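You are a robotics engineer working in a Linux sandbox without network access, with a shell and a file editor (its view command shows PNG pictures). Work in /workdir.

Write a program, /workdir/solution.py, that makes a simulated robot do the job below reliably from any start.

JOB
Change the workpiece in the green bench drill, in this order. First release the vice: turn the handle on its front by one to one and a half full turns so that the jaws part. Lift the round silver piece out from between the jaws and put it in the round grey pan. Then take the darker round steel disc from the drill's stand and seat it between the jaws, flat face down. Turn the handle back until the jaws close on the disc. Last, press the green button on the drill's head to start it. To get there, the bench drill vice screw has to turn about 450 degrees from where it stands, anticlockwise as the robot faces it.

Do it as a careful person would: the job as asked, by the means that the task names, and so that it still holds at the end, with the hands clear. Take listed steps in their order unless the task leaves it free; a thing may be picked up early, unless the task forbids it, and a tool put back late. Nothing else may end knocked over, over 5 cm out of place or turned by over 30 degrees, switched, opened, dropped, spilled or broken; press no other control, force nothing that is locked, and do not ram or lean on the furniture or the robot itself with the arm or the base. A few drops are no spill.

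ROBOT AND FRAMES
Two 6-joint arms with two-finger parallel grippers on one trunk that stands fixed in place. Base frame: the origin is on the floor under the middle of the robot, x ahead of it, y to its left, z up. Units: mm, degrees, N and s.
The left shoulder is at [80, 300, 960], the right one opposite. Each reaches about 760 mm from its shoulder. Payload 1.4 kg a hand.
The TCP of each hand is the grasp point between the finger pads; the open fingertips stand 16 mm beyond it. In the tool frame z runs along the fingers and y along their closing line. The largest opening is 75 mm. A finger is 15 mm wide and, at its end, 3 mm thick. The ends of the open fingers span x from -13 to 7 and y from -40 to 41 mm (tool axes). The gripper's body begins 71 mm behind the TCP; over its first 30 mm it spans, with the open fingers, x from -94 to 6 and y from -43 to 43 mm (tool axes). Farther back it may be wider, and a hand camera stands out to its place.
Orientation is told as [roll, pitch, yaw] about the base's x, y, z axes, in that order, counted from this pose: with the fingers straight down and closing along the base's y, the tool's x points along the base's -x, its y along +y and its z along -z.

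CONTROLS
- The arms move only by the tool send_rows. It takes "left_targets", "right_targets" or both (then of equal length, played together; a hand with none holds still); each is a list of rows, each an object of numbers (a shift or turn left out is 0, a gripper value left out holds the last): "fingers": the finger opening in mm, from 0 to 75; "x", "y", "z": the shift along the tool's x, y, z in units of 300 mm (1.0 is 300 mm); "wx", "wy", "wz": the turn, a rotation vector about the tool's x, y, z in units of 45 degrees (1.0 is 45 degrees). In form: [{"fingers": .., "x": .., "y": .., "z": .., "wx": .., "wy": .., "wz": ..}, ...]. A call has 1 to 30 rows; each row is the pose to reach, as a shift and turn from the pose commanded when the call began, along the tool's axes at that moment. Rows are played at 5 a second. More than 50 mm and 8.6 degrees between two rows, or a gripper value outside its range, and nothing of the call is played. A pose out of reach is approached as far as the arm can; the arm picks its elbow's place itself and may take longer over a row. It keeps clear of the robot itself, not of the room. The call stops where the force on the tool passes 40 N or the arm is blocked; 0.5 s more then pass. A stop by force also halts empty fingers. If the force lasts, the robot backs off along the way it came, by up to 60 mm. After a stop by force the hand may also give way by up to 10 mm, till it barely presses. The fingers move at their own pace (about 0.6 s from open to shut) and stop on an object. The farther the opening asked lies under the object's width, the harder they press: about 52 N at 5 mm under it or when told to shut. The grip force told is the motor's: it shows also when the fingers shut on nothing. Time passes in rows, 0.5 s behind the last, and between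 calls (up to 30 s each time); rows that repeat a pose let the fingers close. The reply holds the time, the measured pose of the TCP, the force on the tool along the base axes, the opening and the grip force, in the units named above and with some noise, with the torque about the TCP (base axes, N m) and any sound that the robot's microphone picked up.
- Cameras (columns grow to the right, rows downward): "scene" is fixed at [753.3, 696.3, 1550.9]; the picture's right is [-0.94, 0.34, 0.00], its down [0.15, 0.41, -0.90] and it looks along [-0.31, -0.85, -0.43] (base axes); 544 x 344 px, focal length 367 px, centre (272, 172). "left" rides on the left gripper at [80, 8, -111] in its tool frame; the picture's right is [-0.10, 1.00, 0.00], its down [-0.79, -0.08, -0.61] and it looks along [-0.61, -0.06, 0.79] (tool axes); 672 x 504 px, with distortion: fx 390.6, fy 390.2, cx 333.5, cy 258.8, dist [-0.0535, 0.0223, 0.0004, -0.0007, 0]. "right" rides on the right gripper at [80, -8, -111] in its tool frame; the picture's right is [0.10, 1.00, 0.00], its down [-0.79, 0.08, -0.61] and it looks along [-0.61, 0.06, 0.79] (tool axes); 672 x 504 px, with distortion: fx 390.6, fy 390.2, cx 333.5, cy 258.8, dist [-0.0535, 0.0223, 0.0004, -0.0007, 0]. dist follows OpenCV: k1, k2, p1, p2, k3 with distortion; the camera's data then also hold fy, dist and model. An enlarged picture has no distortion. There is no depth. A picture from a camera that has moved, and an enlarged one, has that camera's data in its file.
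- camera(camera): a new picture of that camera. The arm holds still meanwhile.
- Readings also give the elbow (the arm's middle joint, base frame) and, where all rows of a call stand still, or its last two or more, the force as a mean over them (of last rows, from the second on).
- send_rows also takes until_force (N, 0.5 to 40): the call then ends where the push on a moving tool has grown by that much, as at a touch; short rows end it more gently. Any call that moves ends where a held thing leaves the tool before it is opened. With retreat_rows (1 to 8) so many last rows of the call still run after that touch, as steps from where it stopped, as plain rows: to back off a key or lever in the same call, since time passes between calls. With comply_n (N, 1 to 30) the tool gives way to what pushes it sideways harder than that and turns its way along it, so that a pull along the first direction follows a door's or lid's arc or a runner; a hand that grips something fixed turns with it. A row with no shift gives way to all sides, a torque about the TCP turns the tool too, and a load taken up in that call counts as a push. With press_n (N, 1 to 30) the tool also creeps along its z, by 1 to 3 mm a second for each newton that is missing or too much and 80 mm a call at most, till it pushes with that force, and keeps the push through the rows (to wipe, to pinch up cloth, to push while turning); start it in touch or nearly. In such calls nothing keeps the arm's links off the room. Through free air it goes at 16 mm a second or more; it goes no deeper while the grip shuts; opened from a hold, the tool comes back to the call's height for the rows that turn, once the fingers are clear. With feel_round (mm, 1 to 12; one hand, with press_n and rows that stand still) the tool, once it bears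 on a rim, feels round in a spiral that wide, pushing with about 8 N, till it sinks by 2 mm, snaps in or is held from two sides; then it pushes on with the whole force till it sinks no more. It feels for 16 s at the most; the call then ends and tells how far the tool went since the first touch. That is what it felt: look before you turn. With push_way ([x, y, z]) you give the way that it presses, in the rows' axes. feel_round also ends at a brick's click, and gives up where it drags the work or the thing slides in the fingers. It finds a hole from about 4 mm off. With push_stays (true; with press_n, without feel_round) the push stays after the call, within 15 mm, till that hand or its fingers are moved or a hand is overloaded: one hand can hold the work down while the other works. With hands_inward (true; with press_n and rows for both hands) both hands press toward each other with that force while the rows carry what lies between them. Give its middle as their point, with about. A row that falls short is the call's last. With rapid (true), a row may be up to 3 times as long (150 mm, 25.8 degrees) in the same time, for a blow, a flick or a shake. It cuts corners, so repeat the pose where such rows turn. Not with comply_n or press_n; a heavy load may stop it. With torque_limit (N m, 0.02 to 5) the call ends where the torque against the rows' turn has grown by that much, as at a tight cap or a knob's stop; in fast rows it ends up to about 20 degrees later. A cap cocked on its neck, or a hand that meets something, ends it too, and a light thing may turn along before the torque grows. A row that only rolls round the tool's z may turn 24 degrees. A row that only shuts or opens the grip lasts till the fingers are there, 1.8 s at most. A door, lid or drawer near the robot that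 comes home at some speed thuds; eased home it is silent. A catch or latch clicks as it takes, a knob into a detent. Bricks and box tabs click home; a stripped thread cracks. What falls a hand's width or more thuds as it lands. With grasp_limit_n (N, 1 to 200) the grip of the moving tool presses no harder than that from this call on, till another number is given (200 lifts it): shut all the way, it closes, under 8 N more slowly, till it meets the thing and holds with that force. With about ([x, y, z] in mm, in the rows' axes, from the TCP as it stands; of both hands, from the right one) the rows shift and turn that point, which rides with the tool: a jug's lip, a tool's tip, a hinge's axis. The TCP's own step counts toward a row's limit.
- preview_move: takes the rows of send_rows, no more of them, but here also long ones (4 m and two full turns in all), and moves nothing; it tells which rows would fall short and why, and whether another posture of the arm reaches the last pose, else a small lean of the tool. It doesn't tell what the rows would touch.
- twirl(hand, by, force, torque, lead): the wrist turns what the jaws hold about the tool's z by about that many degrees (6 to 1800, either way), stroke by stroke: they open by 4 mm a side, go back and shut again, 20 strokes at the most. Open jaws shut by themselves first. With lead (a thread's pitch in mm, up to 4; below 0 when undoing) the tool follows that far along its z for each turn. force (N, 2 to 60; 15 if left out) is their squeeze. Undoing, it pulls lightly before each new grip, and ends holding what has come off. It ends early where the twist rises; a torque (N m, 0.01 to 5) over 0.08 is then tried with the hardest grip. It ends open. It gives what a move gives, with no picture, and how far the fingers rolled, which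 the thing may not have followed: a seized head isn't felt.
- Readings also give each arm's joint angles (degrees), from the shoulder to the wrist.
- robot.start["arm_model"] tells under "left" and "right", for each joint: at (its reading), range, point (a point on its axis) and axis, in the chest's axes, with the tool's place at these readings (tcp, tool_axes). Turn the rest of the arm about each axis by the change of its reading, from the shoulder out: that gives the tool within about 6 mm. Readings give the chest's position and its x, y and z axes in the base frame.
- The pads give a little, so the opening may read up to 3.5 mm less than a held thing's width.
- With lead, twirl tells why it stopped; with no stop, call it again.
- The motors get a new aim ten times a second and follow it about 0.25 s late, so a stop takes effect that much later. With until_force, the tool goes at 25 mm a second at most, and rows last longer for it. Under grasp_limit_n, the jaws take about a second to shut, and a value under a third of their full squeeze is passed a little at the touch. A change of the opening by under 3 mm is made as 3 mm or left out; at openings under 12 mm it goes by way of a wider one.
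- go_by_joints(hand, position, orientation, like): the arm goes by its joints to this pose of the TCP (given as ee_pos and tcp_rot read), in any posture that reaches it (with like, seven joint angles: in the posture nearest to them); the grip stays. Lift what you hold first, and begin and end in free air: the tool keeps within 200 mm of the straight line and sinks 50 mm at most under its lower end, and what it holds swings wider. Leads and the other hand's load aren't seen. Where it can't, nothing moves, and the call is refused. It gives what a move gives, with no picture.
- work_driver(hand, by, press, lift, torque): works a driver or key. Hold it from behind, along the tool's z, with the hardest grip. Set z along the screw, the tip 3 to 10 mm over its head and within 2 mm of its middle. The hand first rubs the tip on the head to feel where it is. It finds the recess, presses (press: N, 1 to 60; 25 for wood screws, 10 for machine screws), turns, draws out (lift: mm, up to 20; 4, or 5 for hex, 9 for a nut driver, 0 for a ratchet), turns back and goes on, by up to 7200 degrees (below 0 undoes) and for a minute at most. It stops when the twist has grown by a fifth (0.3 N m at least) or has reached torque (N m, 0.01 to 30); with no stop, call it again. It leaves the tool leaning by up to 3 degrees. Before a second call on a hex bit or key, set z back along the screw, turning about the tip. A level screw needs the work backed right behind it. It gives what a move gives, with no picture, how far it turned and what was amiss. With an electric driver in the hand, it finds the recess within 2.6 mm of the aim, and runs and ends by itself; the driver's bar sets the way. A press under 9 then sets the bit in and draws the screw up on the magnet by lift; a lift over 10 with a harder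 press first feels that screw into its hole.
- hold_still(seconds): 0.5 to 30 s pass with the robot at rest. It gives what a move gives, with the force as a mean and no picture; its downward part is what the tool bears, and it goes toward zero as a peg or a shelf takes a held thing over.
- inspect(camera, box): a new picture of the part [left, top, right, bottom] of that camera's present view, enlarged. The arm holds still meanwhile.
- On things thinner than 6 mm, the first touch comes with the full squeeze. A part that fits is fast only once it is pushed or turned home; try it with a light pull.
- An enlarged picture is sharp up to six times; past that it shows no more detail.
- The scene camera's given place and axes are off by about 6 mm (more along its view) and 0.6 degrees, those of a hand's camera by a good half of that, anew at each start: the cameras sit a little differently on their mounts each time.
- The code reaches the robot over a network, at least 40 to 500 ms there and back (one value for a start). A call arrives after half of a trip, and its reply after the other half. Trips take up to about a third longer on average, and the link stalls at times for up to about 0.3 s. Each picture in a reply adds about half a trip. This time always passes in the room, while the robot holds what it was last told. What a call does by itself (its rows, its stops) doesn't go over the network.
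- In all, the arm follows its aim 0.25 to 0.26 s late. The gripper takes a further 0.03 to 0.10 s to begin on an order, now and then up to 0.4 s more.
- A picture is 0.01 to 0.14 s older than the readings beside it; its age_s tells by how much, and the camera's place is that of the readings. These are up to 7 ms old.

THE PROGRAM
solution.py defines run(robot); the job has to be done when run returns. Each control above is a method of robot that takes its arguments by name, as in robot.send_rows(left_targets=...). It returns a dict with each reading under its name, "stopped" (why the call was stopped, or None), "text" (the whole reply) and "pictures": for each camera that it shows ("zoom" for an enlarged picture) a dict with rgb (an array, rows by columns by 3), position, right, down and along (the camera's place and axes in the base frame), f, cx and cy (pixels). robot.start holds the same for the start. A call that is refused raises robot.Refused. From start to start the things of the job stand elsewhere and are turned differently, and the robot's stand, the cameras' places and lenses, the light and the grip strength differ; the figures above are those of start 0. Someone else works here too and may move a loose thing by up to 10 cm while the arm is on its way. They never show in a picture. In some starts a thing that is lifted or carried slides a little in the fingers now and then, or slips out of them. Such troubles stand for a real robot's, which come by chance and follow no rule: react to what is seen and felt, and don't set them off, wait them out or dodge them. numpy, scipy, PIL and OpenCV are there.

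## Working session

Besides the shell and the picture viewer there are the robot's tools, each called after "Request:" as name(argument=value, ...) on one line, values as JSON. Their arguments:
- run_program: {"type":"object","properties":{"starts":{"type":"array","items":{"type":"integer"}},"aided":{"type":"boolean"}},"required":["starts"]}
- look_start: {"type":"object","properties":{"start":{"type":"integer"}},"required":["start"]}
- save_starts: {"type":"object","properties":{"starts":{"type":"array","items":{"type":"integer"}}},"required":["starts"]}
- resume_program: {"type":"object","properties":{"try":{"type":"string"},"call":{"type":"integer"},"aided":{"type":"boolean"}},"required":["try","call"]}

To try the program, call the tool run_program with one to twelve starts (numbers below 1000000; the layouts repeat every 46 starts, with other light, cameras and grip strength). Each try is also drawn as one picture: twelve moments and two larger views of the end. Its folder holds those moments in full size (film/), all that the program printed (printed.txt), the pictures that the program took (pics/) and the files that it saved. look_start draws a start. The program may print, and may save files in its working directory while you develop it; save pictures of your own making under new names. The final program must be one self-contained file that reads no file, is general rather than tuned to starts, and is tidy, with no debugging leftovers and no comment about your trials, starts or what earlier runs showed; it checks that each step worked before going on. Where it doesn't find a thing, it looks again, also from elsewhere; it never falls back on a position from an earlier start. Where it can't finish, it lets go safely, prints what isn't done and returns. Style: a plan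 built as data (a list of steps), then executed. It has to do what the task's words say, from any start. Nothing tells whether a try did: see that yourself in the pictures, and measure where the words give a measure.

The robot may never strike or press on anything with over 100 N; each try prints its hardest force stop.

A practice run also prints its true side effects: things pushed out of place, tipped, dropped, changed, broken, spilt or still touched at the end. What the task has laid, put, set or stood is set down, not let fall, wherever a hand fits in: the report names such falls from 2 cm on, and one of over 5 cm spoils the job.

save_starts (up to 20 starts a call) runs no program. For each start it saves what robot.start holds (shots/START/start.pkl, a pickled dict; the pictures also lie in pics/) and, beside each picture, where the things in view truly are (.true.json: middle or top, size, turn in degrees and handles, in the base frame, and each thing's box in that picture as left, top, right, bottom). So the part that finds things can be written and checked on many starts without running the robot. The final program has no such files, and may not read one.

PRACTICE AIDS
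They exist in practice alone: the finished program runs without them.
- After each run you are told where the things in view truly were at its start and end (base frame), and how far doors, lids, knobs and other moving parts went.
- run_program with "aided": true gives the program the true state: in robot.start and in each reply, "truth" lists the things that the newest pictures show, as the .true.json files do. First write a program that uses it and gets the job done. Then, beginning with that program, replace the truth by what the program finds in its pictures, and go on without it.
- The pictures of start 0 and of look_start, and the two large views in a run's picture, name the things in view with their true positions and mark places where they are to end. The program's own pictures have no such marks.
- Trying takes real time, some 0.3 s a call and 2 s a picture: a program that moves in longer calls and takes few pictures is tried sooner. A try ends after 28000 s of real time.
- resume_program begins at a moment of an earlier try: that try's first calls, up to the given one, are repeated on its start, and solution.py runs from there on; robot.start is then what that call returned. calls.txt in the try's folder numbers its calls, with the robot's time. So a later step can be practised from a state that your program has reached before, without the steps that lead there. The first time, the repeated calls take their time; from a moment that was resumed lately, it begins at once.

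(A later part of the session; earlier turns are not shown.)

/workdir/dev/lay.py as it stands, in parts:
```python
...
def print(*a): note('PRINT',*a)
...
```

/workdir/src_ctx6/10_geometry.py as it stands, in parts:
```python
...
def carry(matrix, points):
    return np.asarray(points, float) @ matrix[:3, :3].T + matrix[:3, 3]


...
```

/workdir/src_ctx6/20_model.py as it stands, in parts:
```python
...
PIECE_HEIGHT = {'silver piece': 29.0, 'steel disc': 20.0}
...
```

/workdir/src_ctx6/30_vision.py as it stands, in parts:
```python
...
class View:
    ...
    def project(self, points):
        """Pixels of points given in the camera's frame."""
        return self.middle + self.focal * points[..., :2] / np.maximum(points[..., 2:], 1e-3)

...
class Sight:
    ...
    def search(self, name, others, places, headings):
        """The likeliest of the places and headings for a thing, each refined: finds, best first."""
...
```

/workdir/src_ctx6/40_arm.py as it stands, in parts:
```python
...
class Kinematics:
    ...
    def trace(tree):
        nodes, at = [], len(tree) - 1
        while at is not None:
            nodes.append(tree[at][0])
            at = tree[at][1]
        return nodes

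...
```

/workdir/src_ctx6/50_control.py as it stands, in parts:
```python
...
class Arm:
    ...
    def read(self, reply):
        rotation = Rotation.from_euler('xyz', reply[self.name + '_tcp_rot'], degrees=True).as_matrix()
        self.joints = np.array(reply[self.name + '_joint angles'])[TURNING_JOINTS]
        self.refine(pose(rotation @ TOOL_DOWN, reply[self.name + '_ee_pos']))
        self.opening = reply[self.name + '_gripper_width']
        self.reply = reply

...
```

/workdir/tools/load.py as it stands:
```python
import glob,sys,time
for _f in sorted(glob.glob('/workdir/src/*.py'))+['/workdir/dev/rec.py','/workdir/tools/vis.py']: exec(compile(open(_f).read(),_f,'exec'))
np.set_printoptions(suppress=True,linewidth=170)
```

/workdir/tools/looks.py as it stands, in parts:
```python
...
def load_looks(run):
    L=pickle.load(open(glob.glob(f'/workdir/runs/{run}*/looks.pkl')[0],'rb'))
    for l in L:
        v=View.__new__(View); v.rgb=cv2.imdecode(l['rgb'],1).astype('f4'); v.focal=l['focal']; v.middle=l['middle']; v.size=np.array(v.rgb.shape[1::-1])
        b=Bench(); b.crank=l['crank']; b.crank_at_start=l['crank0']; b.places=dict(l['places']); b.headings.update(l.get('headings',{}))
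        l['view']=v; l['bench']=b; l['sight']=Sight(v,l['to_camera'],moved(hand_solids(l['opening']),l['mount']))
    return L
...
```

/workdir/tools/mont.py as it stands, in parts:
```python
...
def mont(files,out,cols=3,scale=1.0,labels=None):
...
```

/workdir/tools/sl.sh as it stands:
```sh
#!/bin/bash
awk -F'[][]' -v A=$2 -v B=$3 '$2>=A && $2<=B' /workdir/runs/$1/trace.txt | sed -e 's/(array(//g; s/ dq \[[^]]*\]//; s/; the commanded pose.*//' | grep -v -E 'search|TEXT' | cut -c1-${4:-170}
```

```bash
cd /workdir && tools/sl.sh 024_start19 70 215 175 | grep -v -E 'settle|evidence'; cat runs/024_start19/printed.txt | tail -20
```

```text
[70]   follow 1 miss [-0.5 -0.6 -1.2] F [12.7 10.  -3. ]
[71]   follow 4 miss [1.4 0.8 9.4] F [5.8 5.1 0.8]
[72] fingers 0.0 -> 38.7 tool [ -5.9  -4.  938.6] F [-0.8 -0.4  2.4]
[73]   follow 11 miss [-0.2  1.  10.9] F [-4. -3. -1.] 38.7 [ -2.2,  -0.5, 949. ]), 1) believed [ -5.6  -1.1 954.7]
[74]   follow 1 miss [ 0.6 -0.6  1.5] F [ 6.   4.9 -0.8] 38.7 [ -2.5,   0.5, 942. ]), 2) believed [ -5.2  -2.5 947.5]
[74] choose right [-146.    0.  928.] tuple
[75]   follow 8 miss [-2.5 -2.8 -8.5] F [ 6.1  5.6 -2.9] 38.7 [-145.9,    2.6,  938. ]), 1) believed [-148.9   -3.1  939. ]
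[76]   follow 1 miss [-1.6 -3.6 -1.1] F [ 1.   1.6 -0.2] 38.7 [-145.9,    2.6,  939. ]), 0) believed [-147.7   -3.7  938. ]
[77] look#12 right sup 0.41 451 nudge [-1.3 -1.  -1.   0.1 -0.1  0.1] tool [-152.    -4.1  967.3]
[77] in hand 0.23 84 [ 2.9 -0.6  1.   0.  -0.4  0.2]
[78]   follow 2 miss [-2.4 -3.3 -5.6] F [-2.6 -3.2  2.5] 38.7 [-145.5,    1.6,  929. ]), 0) believed [-148.7   -3.6  929.4]
[79]   follow 1 miss [ 0.5  1.1 -0.5] F [-3.4 -4.4  1.3] 38.7 [-143.7,    5.5,  933. ]), 0) believed [-146.3    0.3  933.4]
[80]   follow 3 miss [ 0.3 -0.2  3.2] F [ 0.6 -0.3  1.2] 38.7 [-143.7,    5.5,  928. ]), 1) believed [-145.9    0.2  928.1]
[81]   follow 2 miss [-0.6  0.4  7.7] F [-1.6 -1.8  2.5] 38.7 [-144.1,    6.4,  928. ]), 2) believed [-146.5    1.1  927.7]
[82] fingers 58.0 -> 57.9 tool [-149.6   -1.7  956.5] F [-0.9 -1.1  2.8]
[83]   follow 9 miss [-0.7  0.3 -1. ] F [ 4.6  4.7 -1.9]
[83] choose right [33.  36.5 69.  46.6 96.8 14.1]
[84]   follow 11 miss [ 1.2 -0.6 -0.1] F [-4.7 -5.7 -1.3]
[85] look#13 right sup 0.36 300 nudge [-1.9 -0.6  0.9 -0.2  0.1  0. ] tool [-275.6 -103.3  935.1]
[85] located pan [-194.9  -64.1  770. ] None true [-195.3,  -63.3,  770. ]), 0)
[85] choose right [33.2 33.1 54.2 49.8 99.7 12.2]
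[86]   follow 4 miss [-1.4  1.2  3.2] F [7.7 9.7 4.9]
[87] look#14 right sup 0.43 553 nudge [-0.4 -0.5 -0.8 -0.1  0.3  0. ] tool [-250.9  -77.9 1054.8]
[87] located silver piece [-144.8    6.5  928. ] None true [-143.7,    5.5,  928. ]), 0)
[87] choose right ndarray tuple
[88]   follow 4 miss [-0.6 -0.7 -0.4] F [-0.9 -0.1  1.7]
[89] look#15 right sup 0.36 550 nudge [-1.3  0.9 -0.8  0.2 -0.1  0.2] tool [-192.   -38.2  995.5]
[90]   follow 7 miss [2.6 1.  5.8] F [-8.5 -8.5 -2.4]
[91] look#16 right sup 0.37 555 nudge [-0.1  1.5  2.2 -0.  -0.   0. ] tool [-148.5    1.3  968.6]
[92]   follow 2 miss [-0.6 -0.7 -6.6] F [1.8 3.4 2.6]
[93]   follow 1 miss [ 0.   0.4 -2. ] F [-5.5 -7.  -1.7]
[94]   follow 1 miss [ 0.8  0.  -0.2] F [-4.9 -5.6 -0.8]
[95] fingers 0.0 -> 0.0 tool [-149.3    2.   952.1] F [ 0.2 -0.3 -0.2]
[95] PRINT setback: the fingers missed the silver piece
[97] fingers 58.0 -> 58.2 tool [-149.3    2.3  952.2] F [-3.1 -5.4 -1.2]
[98]   follow 9 miss [-0.7 -2.7 -0.4] F [6.5 6.5 2. ]
[98] choose right [ 36.6  38.7  64.7  52.9 107.1  35.6]
[99]   follow 16 miss [-0.5 -0.6  0.2] F [-1.1 -3.6 -0.5]
[100] look#17 right sup 0.33 381 nudge [ 1.2 -1.8 -1.6 -0.2  0.3 -0.1] tool [-290.2  -95.   935.8]
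[100] located pan [-194.7  -63.7  770. ] None true [-195.3,  -63.3,  770. ]), 0)
[100] choose right [33.6 35.  51.1 51.1 99.4 12.3]
[101]   follow 5 miss [-0.7  1.   5.2] F [-4.  -5.2 -5.1]
[102] look#18 right sup 0.43 555 nudge [-3.  -0.3 -0.2 -0.1 -0.3 -0. ] tool [-251.7  -69.4 1056.6]
[102] choose right [ 19.7  31.1  51.5  55.8  76.2 -12.2]
[103]   follow 4 miss [-3.2 -2.5 -4.8] F [-1.  -0.4 -1.8]
[104] look#19 right sup 0.42 623 nudge [ 1.8 -0.2  0.6 -0.2  0.2  0.2] tool [-210.4 -147.9 1069.8]
[104] located silver piece [-110.3   14.5  928. ] None true [-109.5,   13.7,  928. ]), 0)
[104] choose right ndarray tuple
[105]   follow 7 miss [ 1.  -0.8  1.3] F [-3.5 -4.4  1.6]
[106] look#20 right sup 0.46 452 nudge [ 3.6 -1.2 -2.4  0.1 -0.1  0. ] tool [-143.2  -50.3  974.7]
[107]   follow 1 miss [0.4 0.8 1.6] F [-0.7 -1.   2.1]
[108]   follow 7 miss [-0.8  0.3  1.1] F [-7.  -7.1 -0.1]
[109] look#21 right sup 0.39 269 nudge [-0.6  0.8  1.1 -0.1 -0.  -0.1] tool [-114.5   10.5  966. ]
[110]   follow 2 miss [ 0.9 -0.9 -0.2] F [-1.2 -3.   2.9]
[111] fingers 0.0 -> 39.0 tool [-111.5    9.5  952.9] F [-2.2 -1.8  0.7]
[112]   follow 5 miss [-0.   1.4 -6.6] F [-1.8 -3.5 -4.3] 39.0 [-111.4,   16.1,  937. ]), 1) believed [-110.7   15.7  939.1]
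[113]   follow 1 miss [0.2 0.3 2.6] F [ 5.1  5.3 -2.7] 39.0 [-111.4,   16.1,  945. ]), 0) believed [-109.9   15.5  946.9]
[113] choose right [-146.    0.  928.] tuple
[114]   follow 2 miss [-2.7 -0.8 -0.7] F [ 7.2  7.5 -1.9] 39.0 [-149.3,    0.2,  945. ]), 0) believed [-148.7   -0.9  946.3]
[115]   follow 1 miss [-2.6 -0.7  4.9] F [-2.1 -2.8  1.6] 39.0 [-148.3,    0.6,  944. ]), 1) believed [-148.5   -0.5  943.9]
[116] look#22 right sup 0.42 334 nudge [ 0.5 -1.   0.1 -0.1 -0.2 -0.2] tool [-151.2   -5.2  969.8]
[116] in hand 0.31 78 [ 1.7 -0.  -0.1  0.   1.2 -0.1]
[117]   follow 1 miss [-3.3 -1.4  1.3] F [ 2.3  2.7 -0. ] 39.0 [-149.3,    0.2,  937. ]), 2) believed [-149.3   -1.4  936.3]
[118]   follow 1 miss [1.1 0.3 0.8] F [-1.6 -3.1  1.8] 39.0 [-145.5,    1.6,  937. ]), 2) believed [-145.6   -0.1  936.2]
[119]   follow 3 miss [0.3 0.3 2.5] F [-2.3 -3.1  1.6] 39.0 [-145.9,    2.6,  928. ]), 2) believed [-145.2    0.4  927.5]
[120]   follow 2 miss [0.1 1.1 6.7] F [-0.1 -0.4  4.5] 39.0 [-144.9,    2.9,  928. ]), 3) believed [-145.3    1.3  926.7]
[121] fingers 58.0 -> 57.9 tool [-147.4   -4.5  948.7] F [-1.1 -0.9  2.2]
[122]   follow 9 miss [ 0.3  0.5 -1.6] F [ 4.7  4.8 -0.8]
[122] choose right [31.6 31.8 76.9 42.9 96.  12.5]
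[123]   follow 19 miss [0.6 0.2 1.5] F [-7.2 -9.4 -2. ]
[124] look#23 right sup 0.34 286 nudge [-0.1 -0.2 -0.4 -0.1  0.1  0. ] tool [-275.7 -124.1  936.9]
[124] located pan [-194.6  -63.9  770. ] None true [-195.3,  -63.3,  770. ]), 0)
[124] choose right [33.4 32.6 55.4 48.9 99.7 12.1]
[125]   follow 5 miss [ 0.3  1.6 -0.8] F [3.7 5.3 3.4]
[126] look#24 right sup 0.41 548 nudge [-1.6  0.2 -0.1  0.1  0.1  0. ] tool [-251.  -77. 1050.]
[126] located silver piece [-146.     3.6  928. ] None true [-144.9,    2.9,  928. ]), 0)
[126] choose right ndarray tuple
[127]   follow 3 miss [-0.9 -1.7 -1.2] F [-3.2 -2.4  0.9]
[128] look#25 right sup 0.37 563 nudge [-1.8  1.3 -0.6  0.2 -0.1  0.2] tool [-193.7  -42.3  993.1]
[129]   follow 7 miss [-0.2  0.4  3.9] F [-6.6 -7.6 -1.5]
[130] look#26 right sup 0.39 569 nudge [ 0.   1.3  1.  -0.   0.   0. ] tool [-151.8   -1.7  966.8]
[131]   follow 2 miss [ 1.2  0.3 -2.7] F [-2.4 -0.9 -0.3]
[132]   follow 1 miss [ 0.7  0.1 -2.9] F [-5.1 -4.5 -0.5]
[133]   follow 1 miss [-0.8 -0.7 -3.2] F [ 0.1 -1.9 -1.5]
[134]   follow 1 miss [ 0.4  0.2 -2.4] F [ 1.2  1.8 -1.8]
[135]   follow 1 miss [-0.8  0.3  0.4] F [ 8.8 10.6 -0.1]
[136] fingers 0.0 -> 39.0 tool [-151.9   -2.1  952.6] F [ 4.7  6.  -0.2]
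[137]   follow 5 miss [ 1.8 -1.   8.5] F [-4.5 -5.3 -2.9] 39.0 [-144.6,    2. ,  954. ]), 1) believed [-142.9    3.8  953.4]
[138]   follow 1 miss [-1.   0.3 -1.9] F [-4.8 -6.3 -2.1] 39.0 [-144.2,    1. ,  946. ]), 0) believed [-145.6    4.8  944.9]
[138] choose right [-194.6  -63.9  774. ] tuple
[139]   follow 11 miss [-0.  -1.2  0.8] F [9.3 4.5 1.9] 39.0 [ -68.3, -184.2,  942. ]), 4) believed [ -68.2 -182.4  945.6]
[140]   follow 6 miss [-0.1  0.7  3.1] F [ 0.8 -0.8  2.5] 39.0 [ -66.8, -182.6,  841. ]), 4) believed [ -68.4 -180.5  843.6]
[141]   follow 8 miss [-0.2  2.2  1.8] F [ 5.9  3.9 -2.3] 39.0 [-216.4, -148.7,  841. ]), 4) believed [-218.4 -149.1  842.2]
[142] look#27 right sup 0.36 462 nudge [ 1.1 -0.4 -1.3 -0.2  0.   0. ] tool [-218.8 -156.5  866.6]
[142] in hand 0.36 61 [ 0.4  0.2  0.1 -0.1 -1.5  0.1]
[143]   follow 10 miss [-0.9 -3.1 -1.4] F [-5.1 -4.8 -0.9] 39.0 [-196.2,  -66.8,  819. ]), 2) believed [-196.7  -65.4  819.5]
[144] look#28 right sup 0.35 354 nudge [ 1.7  0.7 -0.6  0.   0.1  0.3] tool [-196.8  -71.8  844.3]
[144] in hand 0.37 60 [ 0.2 -0.  -0.5  0.2 -1.  -0.3]
[145]   follow 10 miss [ 0.6 -1.3  0.6] F [ 1.1  2.8 -0.2] 39.0 [-195. ,  -64.3,  781. ]), 2) believed [-195.1  -63.5  781.6]
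[146]   follow 3 miss [0.6 1.1 3. ] F [ 0.5 -0.1  1.2] 39.0 [-194.4,  -63. ,  774. ]), 2) believed [-194.4  -62.3  774. ]
[147]   follow 2 miss [2.5 3.3 7.7] F [-0.1 -0.6  3. ] 39.0 [-191.9,  -61. ,  774. ]), 3) believed [-192.2  -59.8  773.8]
[148] fingers 58.0 -> 57.9 tool [-195.1  -68.1  794.8] F [-1.4 -1.4  1.8]
[149]   follow 16 miss [-0.2  1.5 -0.1] F [ 5.9  4.9 -1.5]
[149] choose right [ 19.5  39.   65.8  53.2  71.1 -33.9]
[150]   follow 4 miss [-0.2 -0.5  0.2] F [1.  0.7 0.3]
[151] look#29 right sup 0.4 465 nudge [-0.9  0.1  1.  -0.1  0.  -0.1] tool [-220.9 -163.   927.4]
[151] located silver piece [-192.5  -61.   774. ] None true [-192.5,  -62.3,  774. ]), 0)
[151] PRINT done: put the silver piece in the pan
[151] choose right [ 32.9  33.8  76.7  49.4  68.6 -40.5]
[152]   follow 4 miss [-0.8  0.1 -0.3] F [7.6 8.2 0.6]
[153] look#30 right sup 0.31 95 nudge [-0.5  0.2 -1.2 -0.  -0.   0. ] tool [-329.6 -105.4  912.9]
[153] located steel disc [-339.8   -7.9  770. ] None true [-339.5,   -6.2,  770. ]), 0)
[153] choose right ndarray tuple
[154]   follow 19 miss [-1.   1.3  1.8] F [  1.4 -11.    0.1]
[155] look#31 right sup 0.38 269 nudge [ 1.3  0.9  2.  -0.2  0.1 -0.2] tool [-441.    -8.1  855.5]
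[156]   follow 1 miss [ 1.6 -0.1  0.2] F [ 1.  -1.4 -0.2]
[157]   follow 11 miss [-0.3 -2.2 -2.4] F [-0.1 -4.7  2.5]
[158] look#32 right sup 0.4 156 nudge [-0.1  0.1  1.8 -0.  -0.1 -0.1] tool [-355.3   -8.4  797.9]
[159]   follow 1 miss [0.  2.1 2.5] F [-1.  -8.5 -0. ]
[160]   follow 1 miss [0.2 1.7 0.7] F [-0.9 -5.   1.3]
[161]   follow 1 miss [0.5 0.8 0.2] F [-0.3  3.8  0.2]
[162]   follow 1 miss [-0.1 -1.3 -1.4] F [1.1 3.3 0.7]
[163] fingers 0.0 -> 39.0 tool [-353.8   -7.3  787.6] F [-0.2  0.4  1.2]
[164]   follow 5 miss [-2.  -1.8 -4. ] F [ 1.6  7.1 -4.9] 39.0 [-340.1,  -10.7,  782. ]), 1) believed [-348.6   -8.6  783.7]
[164] choose right [-146.    0.  928.] tuple
[165]   follow 3 miss [ 0.3 -0.6 -1.4] F [ 0.9 -0.6 -5.1] 39.0 [-340.1,  -10.7,  821. ]), 1) believed [-348.3   -9.2  822.6]
[166]   follow 2 miss [ 2.8 -0.6  5.5] F [-0.9 -3.4 -1.9] 39.0 [-309.4,  -10.1,  829. ]), 0) believed [-315.8   -9.   829.5]
[167] PRINT setback: the right arm was stopped: stopped in row 6 (right hand): the held thing left the tool
[168] choose right [ 40.4  59.   26.9  79.1 115.4  59.2]
[169]   follow 5 miss [ -3.2  -5.1 -17.6] F [2.7 5.8 0.4]
[170] look#33 right sup 0.32 173 nudge [ 2.4 -1.  -0.8  0.  -0.2  0.1] tool [-299.6  -63.4  917.2]
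[170] located pan [-194.7  -64.1  770. ] None true [-195.3,  -63.3,  770. ]), 0)
[171]   follow 12 miss [ 2.8 -2.   0.5] F [ 5.3  2.5 -0.4]
[172] choose left [ 25.7  37.   75.4  52.6  86.5 -17.3]
[173]   follow 8 miss [4.4 0.5 4.6] F [-6.8  1.2 -0.8]
[174] look#34 left sup 0.32 71 nudge [-0.5 -0.1  1.4 -0.1 -0.2  0.2] tool [-341.2   21.9  895.7]
[174] located steel disc [-311.2   12.8  770. ] None true [-309.1,   15.5,  770. ]), 180)
[174] choose left ndarray tuple
[175] fingers 58.0 -> 58.6 tool [-341.3   21.6  895.5] F [-5.8  0.8 -0.2]
[176]   follow 8 miss [0.9 1.2 3.3] F [ 3.8 -0.6  0. ]
[177] look#35 left sup 0.39 255 nudge [-0.5 -0.4  0.6  0.  -0.1 -0.2] tool [-408.6   15.2  858.8]
[178]   follow 11 miss [ 1.5 -0.8  2. ] F [-5.   0.2  2.1]
[179] look#36 left sup 0.32 144 nudge [ 1.6 -0.7  0.2  0.   0.3 -0.1] tool [-317.9   11.9  803.2]
[180]   follow 1 miss [ 0.8 -0.6 -0.2] F [-1.9 -0.9  2.3]
[181]   follow 2 miss [-3.6  1.2 -2.8] F [-0.5 -0.8  0.9]
[182]   follow 1 miss [-1.9 -0.1 -2.9] F [-3.6  0.3  2.2]
[183]   follow 1 miss [ 2.5 -0.5  1.5] F [-2.2 -0.2 -0. ]
[184]   follow 1 miss [ 1.5 -1.1  0.9] F [ 0.2  1.  -2.4]
[185]   follow 1 miss [ 0.   1.  -0.4] F [ 2.  -1.9 -1.4]
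[186] fingers 0.0 -> 39.0 tool [-319.4   15.   788.6] F [ 1.8 -1.5  0. ]
[187]   follow 5 miss [-2.4  0.5 -0.3] F [ 3.3 -0.2 -4.3] 39.0 [-312.6,   16.3,  785. ]), 179) believed [-314.9   15.2  786.3]
[187] choose left [-146.    0.  928.] tuple
[188]   follow 8 miss [0.5 1.3 0.8] F [-0.1 -0.5 -5.1] 39.0 [-311.7,   16.7,  944. ]), 180) believed [-314.4   16.5  944.7]
[189]   follow 9 miss [0.2 2.3 2.7] F [-14.2   1.5  -5. ] 39.0 [-143.3,    1.4,  944. ]), 180) believed [-145.7    2.2  946.7]
[190]   follow 1 miss [1.2 2.  4.1] F [ 0.3 -1.3  1.3] 39.0 [-142.4,    1.7,  941. ]), 179) believed [-144.7    1.9  943.2]
[191] look#37 left sup 0.47 306 nudge [ 0.   3.9 -0.4 -0.1  0.1  0.1] tool [-151.1    2.1  957.5]
[191] in hand 0.54 52 [-1.9 -0.2 -0.5  0.1 -0.  -0.1]
[192]   follow 1 miss [1.2 1.4 2.8] F [13.1 -1.7 -0.7] 39.0 [-144. ,    3.2,  936. ]), 180) believed [-144.7    1.5  937.9]
[193]   follow 4 miss [1.1 0.1 3.4] F [3.1 0.3 0. ] 39.0 [-142.1,    3.9,  928. ]), 179) believed [-143.4    1.6  928.4]
[194]   follow 2 miss [ 1.6 -0.4  7.1] F [-1.  -0.4  3.1] 39.0 [-141.8,    3. ,  928. ]), 179) believed [-142.9    1.1  927.2]
[195] fingers 58.0 -> 58.2 tool [-150.9    1.2  942.6] F [-1.6  0.2  1.3]
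[196]   follow 14 miss [-1.4  1.2 -2.9] F [ 5.8 -1.4  1.3]
[196] choose left [29.4 25.5 68.8 40.3 96.8  3.7]
[197]   follow 2 miss [-0.6  0.1  0.2] F [-7.9  2.9 -4.7]
[198] look#38 left sup 0.38 488 nudge [-1.8 -1.3  0.1  0.1 -0.4 -0.2] tool [-275.8   -5.  1037.9]
[198] located steel disc [-143.3    4.3  928. ] None true [-141.8,    3. ,  928. ]), 180)
[198] choose right ndarray tuple
[199]   follow 11 miss [-2.1 -3.1 -3.2] F [2.8 1.1 1.4]
[200] fingers 58.0 -> 58.2 tool [-265.5 -389.3  887.3] F [2.7 2.2 0.6]
[201]   follow 17 miss [-2.9 -1.5 -5.5] F [-0.4 -0.4  2.3]
[202] look#39 right sup 0.41 438 nudge [-0.1 -3.2 -0.2  0.3  0.2 -0. ] tool [-166.3  -71.1  957.1]
[203]   follow 1 miss [ 0.3  0.5 -0.2] F [-4.4 -3.2  0.6]
[204]   follow 8 miss [ 1.2  0.1 -0.4] F [-8.1 -6.9  1.6]
[205] look#40 right sup 0.35 384 nudge [-0.2 -0.5  1.1 -0.4 -0.1  0.1] tool [-144.5   -0.6  954.5]
[206]   follow 2 miss [-0.4 -0.6 -0.8] F [-0.3 -0.2  1.8]
[207] fingers 0.0 -> 39.0 tool [-145.    -0.8  943.5] F [-0.8 -1.6  1.7]
[208]   follow 5 miss [ 0.2  0.  -6.1] F [ 0.9  0.3 -4.3] 39.0 [-143.4,    4.5,  936. ]), 179) believed [-143.2    4.5  938.7]
[209]   follow 1 miss [-0.   0.1 -0.6] F [ 5.8  4.4 -6. ] 39.0 [-143.4,    4.5,  940. ]), 179) believed [-143.2    5.   943. ]
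[209] choose right [ -3.5   0.  910. ] tuple
[210]   follow 1 miss [-0.2  0.7  2. ] F [ 3.3  2.4 -3.6] 39.0 [-143.7,    5.5,  950. ]), 179) believed [-143.4    5.6  953. ]
[211]   follow 8 miss [-1.3 -0.4  5.2] F [-7.9 -5.4 -0.9] 39.0 [-55.9, -48.8, 955. ]), 180) believed [-54.3 -49.4 956.3]
[212]   follow 1 miss [-1.3  0.7  7.1] F [ 2.3  1.5 -1.7] 39.0 [-54.9, -48.4, 952. ]), 179) believed [-54.2 -48.4 953.2]
[213] look#41 right sup 0.43 566 nudge [-0.9  0.3  0.4 -0.1 -0.1 -0.3] tool [-58.3 -52.  967.7]
[213] in hand 0.49 63 [-0.   0.1  0.4 -0.  -1.2  0. ]
[214]   follow 1 miss [-0.4 -0.4  0.3] F [ 3.   1.6 -1.3] 39.0 [-54.6, -49.4, 947. ]), 180) believed [-53.8 -49.3 947.3]
[215]   follow 8 miss [-2.3  0.4 10.3] F [-6.2 -4.7 -0.1] 39.0 [ -3.4,  -3. , 948. ]), 180) believed [ -5.6   0.5 952.4]
```

```bash
cd /workdir && cat src/20_model.py | sed -n 55,117p; cat tools/falls.py; cat tools/looks.py
```

```text
]
SLIDING_JAW = [
    Solid('deck', 'green', block((-170.9, -48.7), (-48.5, 48.5), (884, DECK), 7.6)),
    Solid('sliding jaw', 'green', block((-67.7, -30.5), (-55.2, 55.2), (910.9, 932), 6, 4)),
    Solid('sliding plate', 'plain', block((-30.7, SLIDING_FACE), (-54.3, 54.3), (911, 929.1))),
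]
CRANK = [
    Solid('weight', 'shiny', ball(HUB - 25 * Z, 13.8)),
    Solid('bar', 'shiny', lathe(HUB, Z, [(0, 6.7), (35, 6.7)], 12)),
    Solid('knob', 'shiny', ball(HUB + CRANK_RADIUS * Z, 10.9)),
    Solid('peg', 'shiny', lathe(HUB + CRANK_RADIUS * Z, X, [(-44.8, 5.5), (-41, 7.2), (-28, 9), (-7, 4.8)], 12)),
]
PIECES = {name: Solid(name, 'shiny', lathe((0, 0, 0), Z, [(0, 18.5), (1.5, 20), (height - 1.5, 20), (height, 18.5)], 32))
          for name, height in PIECE_HEIGHT.items()}
MATCHED = {solid.name for solid in DRILL + SLIDING_JAW}
PAN_RINGS = lathe((0, 0, 0), Z, [(0, 64.5), (40, 70.2), (0, 60.5), (40, 66.2)], 16).reshape(4, 16, 3)
PAN = [Solid('pan', 'plain', PAN_RINGS[:, [side - 1, side]].reshape(-1, 3)) for side in range(16)] + [
    Solid('pan', 'plain', lathe((0, 0, 0), Z, [(0, 64), (PAN_FLOOR - STAND_TOP, 64)], 16))]
# The sides of the loose things take on the colours around them, so each is looked for by its top.
TOPS = {name: Solid(name, 'shiny', lathe((0, 0, 0), Z, [(height - 1.6, 19.6), (height, 18.2)], 32))
        for name, height in PIECE_HEIGHT.items()}
TOPS['pan'] = Solid('pan', 'shiny', lathe((0, 0, 0), Z, [(39, 70.1), (39.8, 69.6)], 48))
# A piece that has come to lie on its side is looked for as a whole.
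BODIES = {name: Solid(name, 'plain', lathe((0, 0, 0), Z, [(0.5, 19.7), (height - 0.5, 19.7)], 32))
          for name, height in PIECE_HEIGHT.items()}
TRUNK = [
    Solid('trunk', 'plain', block((-70, 130), (-390, 390), (850, 925))),
    Solid('trunk', 'plain', lathe((0, 0, 0), Z, [(0, 70), (850, 70)], 12)),
    Solid('trunk', 'plain', lathe((-10, 0, 0), Z, [(900, 35), (1700, 35)], 12)),
]

# Sections through a finger in the tool's frame: z, x of its back, its thickness, its back's set-off.
FINGER_SECTIONS = [(14.5, -5.5, 2.5, 0), (-10, -28, 6.4, 0.8), (-31, -47, 14.6, 2.4), (-55, -62, 24.8, 2), (-61, -62, 24.8, 2)]
FINGER_EDGE = 6.5                       # x of the finger's straight edge
FINGER_END = 16.0
FINGERS = [(side, Solid('finger', 'shiny', [(x, side * y, z) for z, back, thick, set_off in FINGER_SECTIONS[first:first + count]
                                            for x, y in ((FINGER_EDGE, 0), (FINGER_EDGE, thick), (back, thick), (back, set_off))]))
           for side in (1, -1) for first, count in ((0, 2), (1, 2), (2, 3))]
PALM = [
    Solid('palm', 'plain', block((-94, 7), (-64, 64), (-83, -60))),
    Solid('palm', 'plain', lathe((-44, 0, 0), Z, [(-200, 31), (-83, 31)], 12)),
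]


def crank_pose(angle):
    """The crank turned anticlockwise, as the operator faces it, from where its peg is on top."""
    return swing(-angle * X, HUB)


def stance(name, heading):
    """A thing's pose at its place. With a heading it lies on its side, its top facing that way and its x axis down."""
    if heading is None:
        return np.eye(4)
    return pose(turn(heading * Z) @ turn(90 * Y), PIECE_RADIUS * Z) @ shift(-PIECE_HEIGHT[name] / 2 * Z)


def figure(name, heading):
    """What a thing is known by in pictures."""
    return TOPS[name] if heading is None else BODIES[name].moved(stance(name, heading))


def hand_solids(opening):
    return [finger.moved(shift(side * opening / 2 * Y)) for side, finger in FINGERS] + PALM
import pickle,sys,glob,re,numpy as np
for d in sorted(glob.glob(sys.argv[1])):
    try: L=open(d+'/trace.txt').read().split('\n')
    except Exception: continue
    for i,l in enumerate(L):
        if 'PRINT' in l and 'left the tool' in l:
            grab=[x for x in L[:i] if 'fingers 0.0' in x][-1]; 
            nxt=[x for x in L[i:] if 'fingers' in x or 'look#' in x][0]
            loc=[x for x in L[i:] if 'located s' in x][:1]
            f=lambda x:re.search(r'tool (\[[^]]*\])',x).group(1)
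            print(d[5:],'from',f(grab),'at',f(nxt),'->',re.sub(r'.*located (\w+).*true \(array\(',r'\1 ',loc[0]) if loc else None)
exec(open('/workdir/tools/load.py').read())
def load_looks(run):
    L=pickle.load(open(glob.glob(f'/workdir/runs/{run}*/looks.pkl')[0],'rb'))
    for l in L:
        v=View.__new__(View); v.rgb=cv2.imdecode(l['rgb'],1).astype('f4'); v.focal=l['focal']; v.middle=l['middle']; v.size=np.array(v.rgb.shape[1::-1])
        b=Bench(); b.crank=l['crank']; b.crank_at_start=l['crank0']; b.places=dict(l['places']); b.headings.update(l.get('headings',{}))
        l['view']=v; l['bench']=b; l['sight']=Sight(v,l['to_camera'],moved(hand_solids(l['opening']),l['mount']))
    return L
def show(l,k=1.,over=True,truth=False,box=None):
    b=l['bench']; S=b.solids()
    if truth:
        S=b.solids(without=set(TOPS))+[TOPS[n].moved(shift(t[0])) for n,t in l['truth'].items() if t is not None]
    S=l['sight'].scene(S)
    if l['held']: S=S+[Solid(l['held'][0],'shiny',l['held'][1]).moved(l['mount'])]
    im=draw(l['view'],S,(lambda s:s.name not in('stand','feed lever','motor','post','palm')) if over else (lambda s:False),k,5)
    return im if box is None else im[int(box[1]*k):int(box[3]*k),int(box[0]*k):int(box[2]*k)]
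if __name__=='__main__' and len(sys.argv)>2 and sys.argv[0].endswith('looks.py'):
    L=load_looks(sys.argv[1]); a=sys.argv[2:]; flags=[x for x in a if x.startswith('-')]; idx=[int(x) for x in a if not x.startswith('-')]
    k=1. if len(idx)<=4 else .7
    mont([show(L[i],k,'-n' not in flags,'-t' in flags) for i in idx],'/workdir/v/a.png',2 if len(idx)<=4 else 3,1,idx)
```

```bash
cd /workdir && export OMP_NUM_THREADS=1 && cat > dev/t_face.py <<'E'
import sys
sys.argv=['x']
exec(open('/workdir/tools/looks.py').read())
L=load_looks('024_start19')
ims=[];idx=[31,32,35,36,38,39,40,20,21]
for i in idx:
    l=L[i]; n='steel disc' if i>30 else 'silver piece'
    p=l['truth'][n][0]+PIECE_HEIGHT[n]*Z
    c=l['view'].project(carry(l['to_camera'],p[None]))[0]; d=carry(l['to_camera'],p)[2]; r=int(390*32/d)
    im=cv2.getRectSubPix(l['view'].rgb,(2*r,2*r),tuple(map(float,c)))
    ims.append(cv2.resize(im,(330,330),interpolation=cv2.INTER_CUBIC).clip(0,255).astype('u1'))
mont(ims,'/workdir/v/a.png',3,1,idx)
print(PIECE_HEIGHT)
E
python3 dev/t_face.py
```

```text
{'silver piece': 29.0, 'steel disc': 20.0}
```

View /workdir/v/a.png

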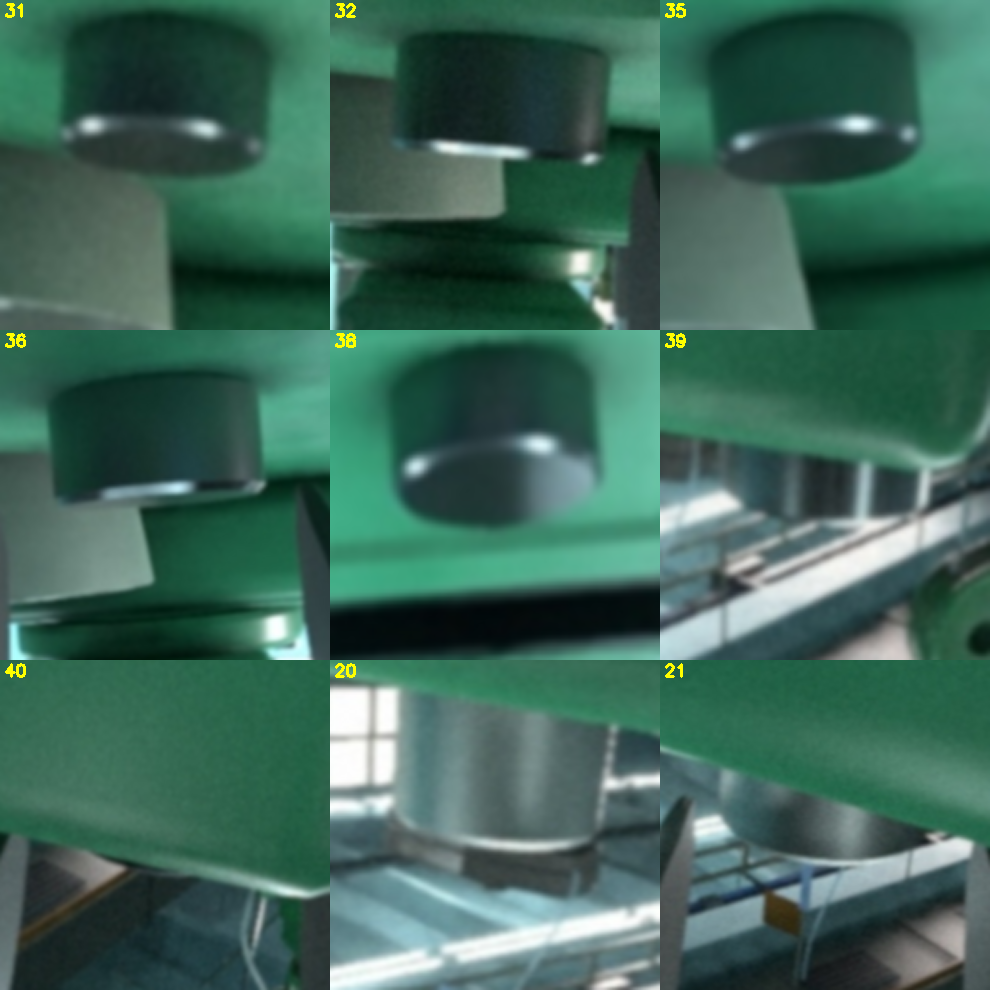

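```bash
cd /workdir && cat > tools/slides.py <<'E'
import sys,glob,re,numpy as np
for d in sorted(glob.glob(sys.argv[1])):
    try: L=open(d+'/trace.txt').read().split('\n')
    except Exception: continue
    last=None; out=[]
    for l in L:
        if 'fingers' in l or 'in hand' in l and float(l.split()[3])>.25: last=None
        m=re.search(r'^\[(\d+)\].*array\(\[([^]]*)\]\), (\d+)\) believed \[([^]]*)\]',l)
        if m:
            t=np.array([float(x) for x in m.group(2).split(',')]); b=np.array([float(x) for x in m.group(4).split()]); e=t-b; tilt=int(m.group(3))
            ref=last if last is not None else (e*(1,1,0),tilt)
            if abs(e[2]-ref[0][2])>4.5 or abs(tilt-ref[1])>8: out.append(f'[{m.group(1)}] z{t[2]:.0f} d{(e-ref[0]).round().astype(int).tolist()} tilt {tilt}')
            last=(e,tilt)
        if 'PRINT' in l and 'left the tool' in l: out.append(l.split()[0]+' OUT')
    if out: print(d[5:],'; '.join(out[:7]))
E
python3 tools/slides.py 'runs/02[234]*' | cut -c1-260; python3 tools/slides.py 'runs/01[89]*' | cut -c1-260; cat src/30_vision.py | grep -n 'def \|class '
```

```text
022_start103 [70] z935 d[0, 0, -5] tilt 3
022_start107 [100] z930 d[0, 0, -15] tilt 1
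022_start112 [132] z928 d[0, 0, -8] tilt 2
022_start117 [69] z932 d[0, 0, -5] tilt 2
022_start124 [71] OUT
022_start127 [69] z932 d[0, 0, -5] tilt 2
023_start100 [69] z936 d[0, 0, -5] tilt 2
023_start129 [94] OUT
023_start130 [139] z932 d[0, 0, -11] tilt 2
023_start133 [141] z928 d[0, 0, -13] tilt 2
023_start135 [80] z929 d[0, 0, -8] tilt 2; [100] z942 d[-1, 3, -5] tilt 3
023_start136 [95] z928 d[0, 0, -16] tilt 0
023_start97 [137] OUT
023_start99 [96] OUT
024_start129 [127] z944 d[7, 3, -5] tilt 1
024_start19 [73] z949 d[0, 0, -6] tilt 1; [139] z942 d[-2, 2, -5] tilt 4; [167] OUT; [220] z922 d[-2, 2, 5] tilt 180
024_start50 [104] OUT
024_start97 [102] z927 d[2, 2, -23] tilt 3; [104] z805 d[-12, -11, -6] tilt 71; [107] z887 d[-1, 0, 3] tilt 83; [111] z870 d[9, -2, 1] tilt 99; [113] z863 d[0, -3, -5] tilt 71; [119] z769 d[-2, 2, 5] tilt 82; [132] z892 d[-2, -1, 1] tilt 104
018_start13 [71] z928 d[0, 0, -5] tilt 2
018_start19 [74] z941 d[0, 0, -5] tilt 1; [105] OUT
018_start21 [121] OUT
018_start5 [148] OUT
019_start2 [87] OUT; [192] OUT; [225] z807 d[0, 0, -26] tilt 90; [228] z937 d[0, 0, -26] tilt 96; [262] z977 d[0, 0, -5] tilt 2; [289] z951 d[0, 0, 5] tilt 4
019_start3 [71] z948 d[-3, 0, 6] tilt 1
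019_start6 [131] z904 d[0, 0, -5] tilt 11
9:def sample(image, pixels):
15:def greenness(rgb):
21:class View:
24:    def __init__(self, picture):
36:    def project(self, points):
40:    def rays(self, pixels):
43:    def holds(self, pixels, border=3):
46:    def edge_field(self, blur):
58:class Outline:
61:    def __init__(self, view, solids, wanted, spacing=5.0):
96:    def keep(self, mask):
100:    def points(self, solids, further=0.0):
106:    def scores(self, view, field, solids, motions):
115:    def matches(self, view, reach, count=4):
139:def align(views, build, wanted, spread, start=None, reaches=(12, 6, 3)):
176:def best_apart(places, scores, distance, count):
185:def grid(*axes):
189:def shifts(vectors):
195:def is_matched(solid):
199:def find_drill(view, robot_solids):
215:        def standing(values):
224:def lock_on(view, solids, blockers, wanted, spread, random, frame=np.eye(4)):
226:    def build(values):
244:class Sight:
247:    def __init__(self, view, to_camera, blockers, sure=True):
250:    def eye(self):
253:    def scene(self, solids):
256:    def fit(self, build, others, spread, reaches=(8, 5, 3)):
262:    def face(self, shape, others):
270:    def merit(self, name, place, heading, others):
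289:    def scan(self, shape, field, places, scale):
303:    def search(self, name, others, places, headings):
```

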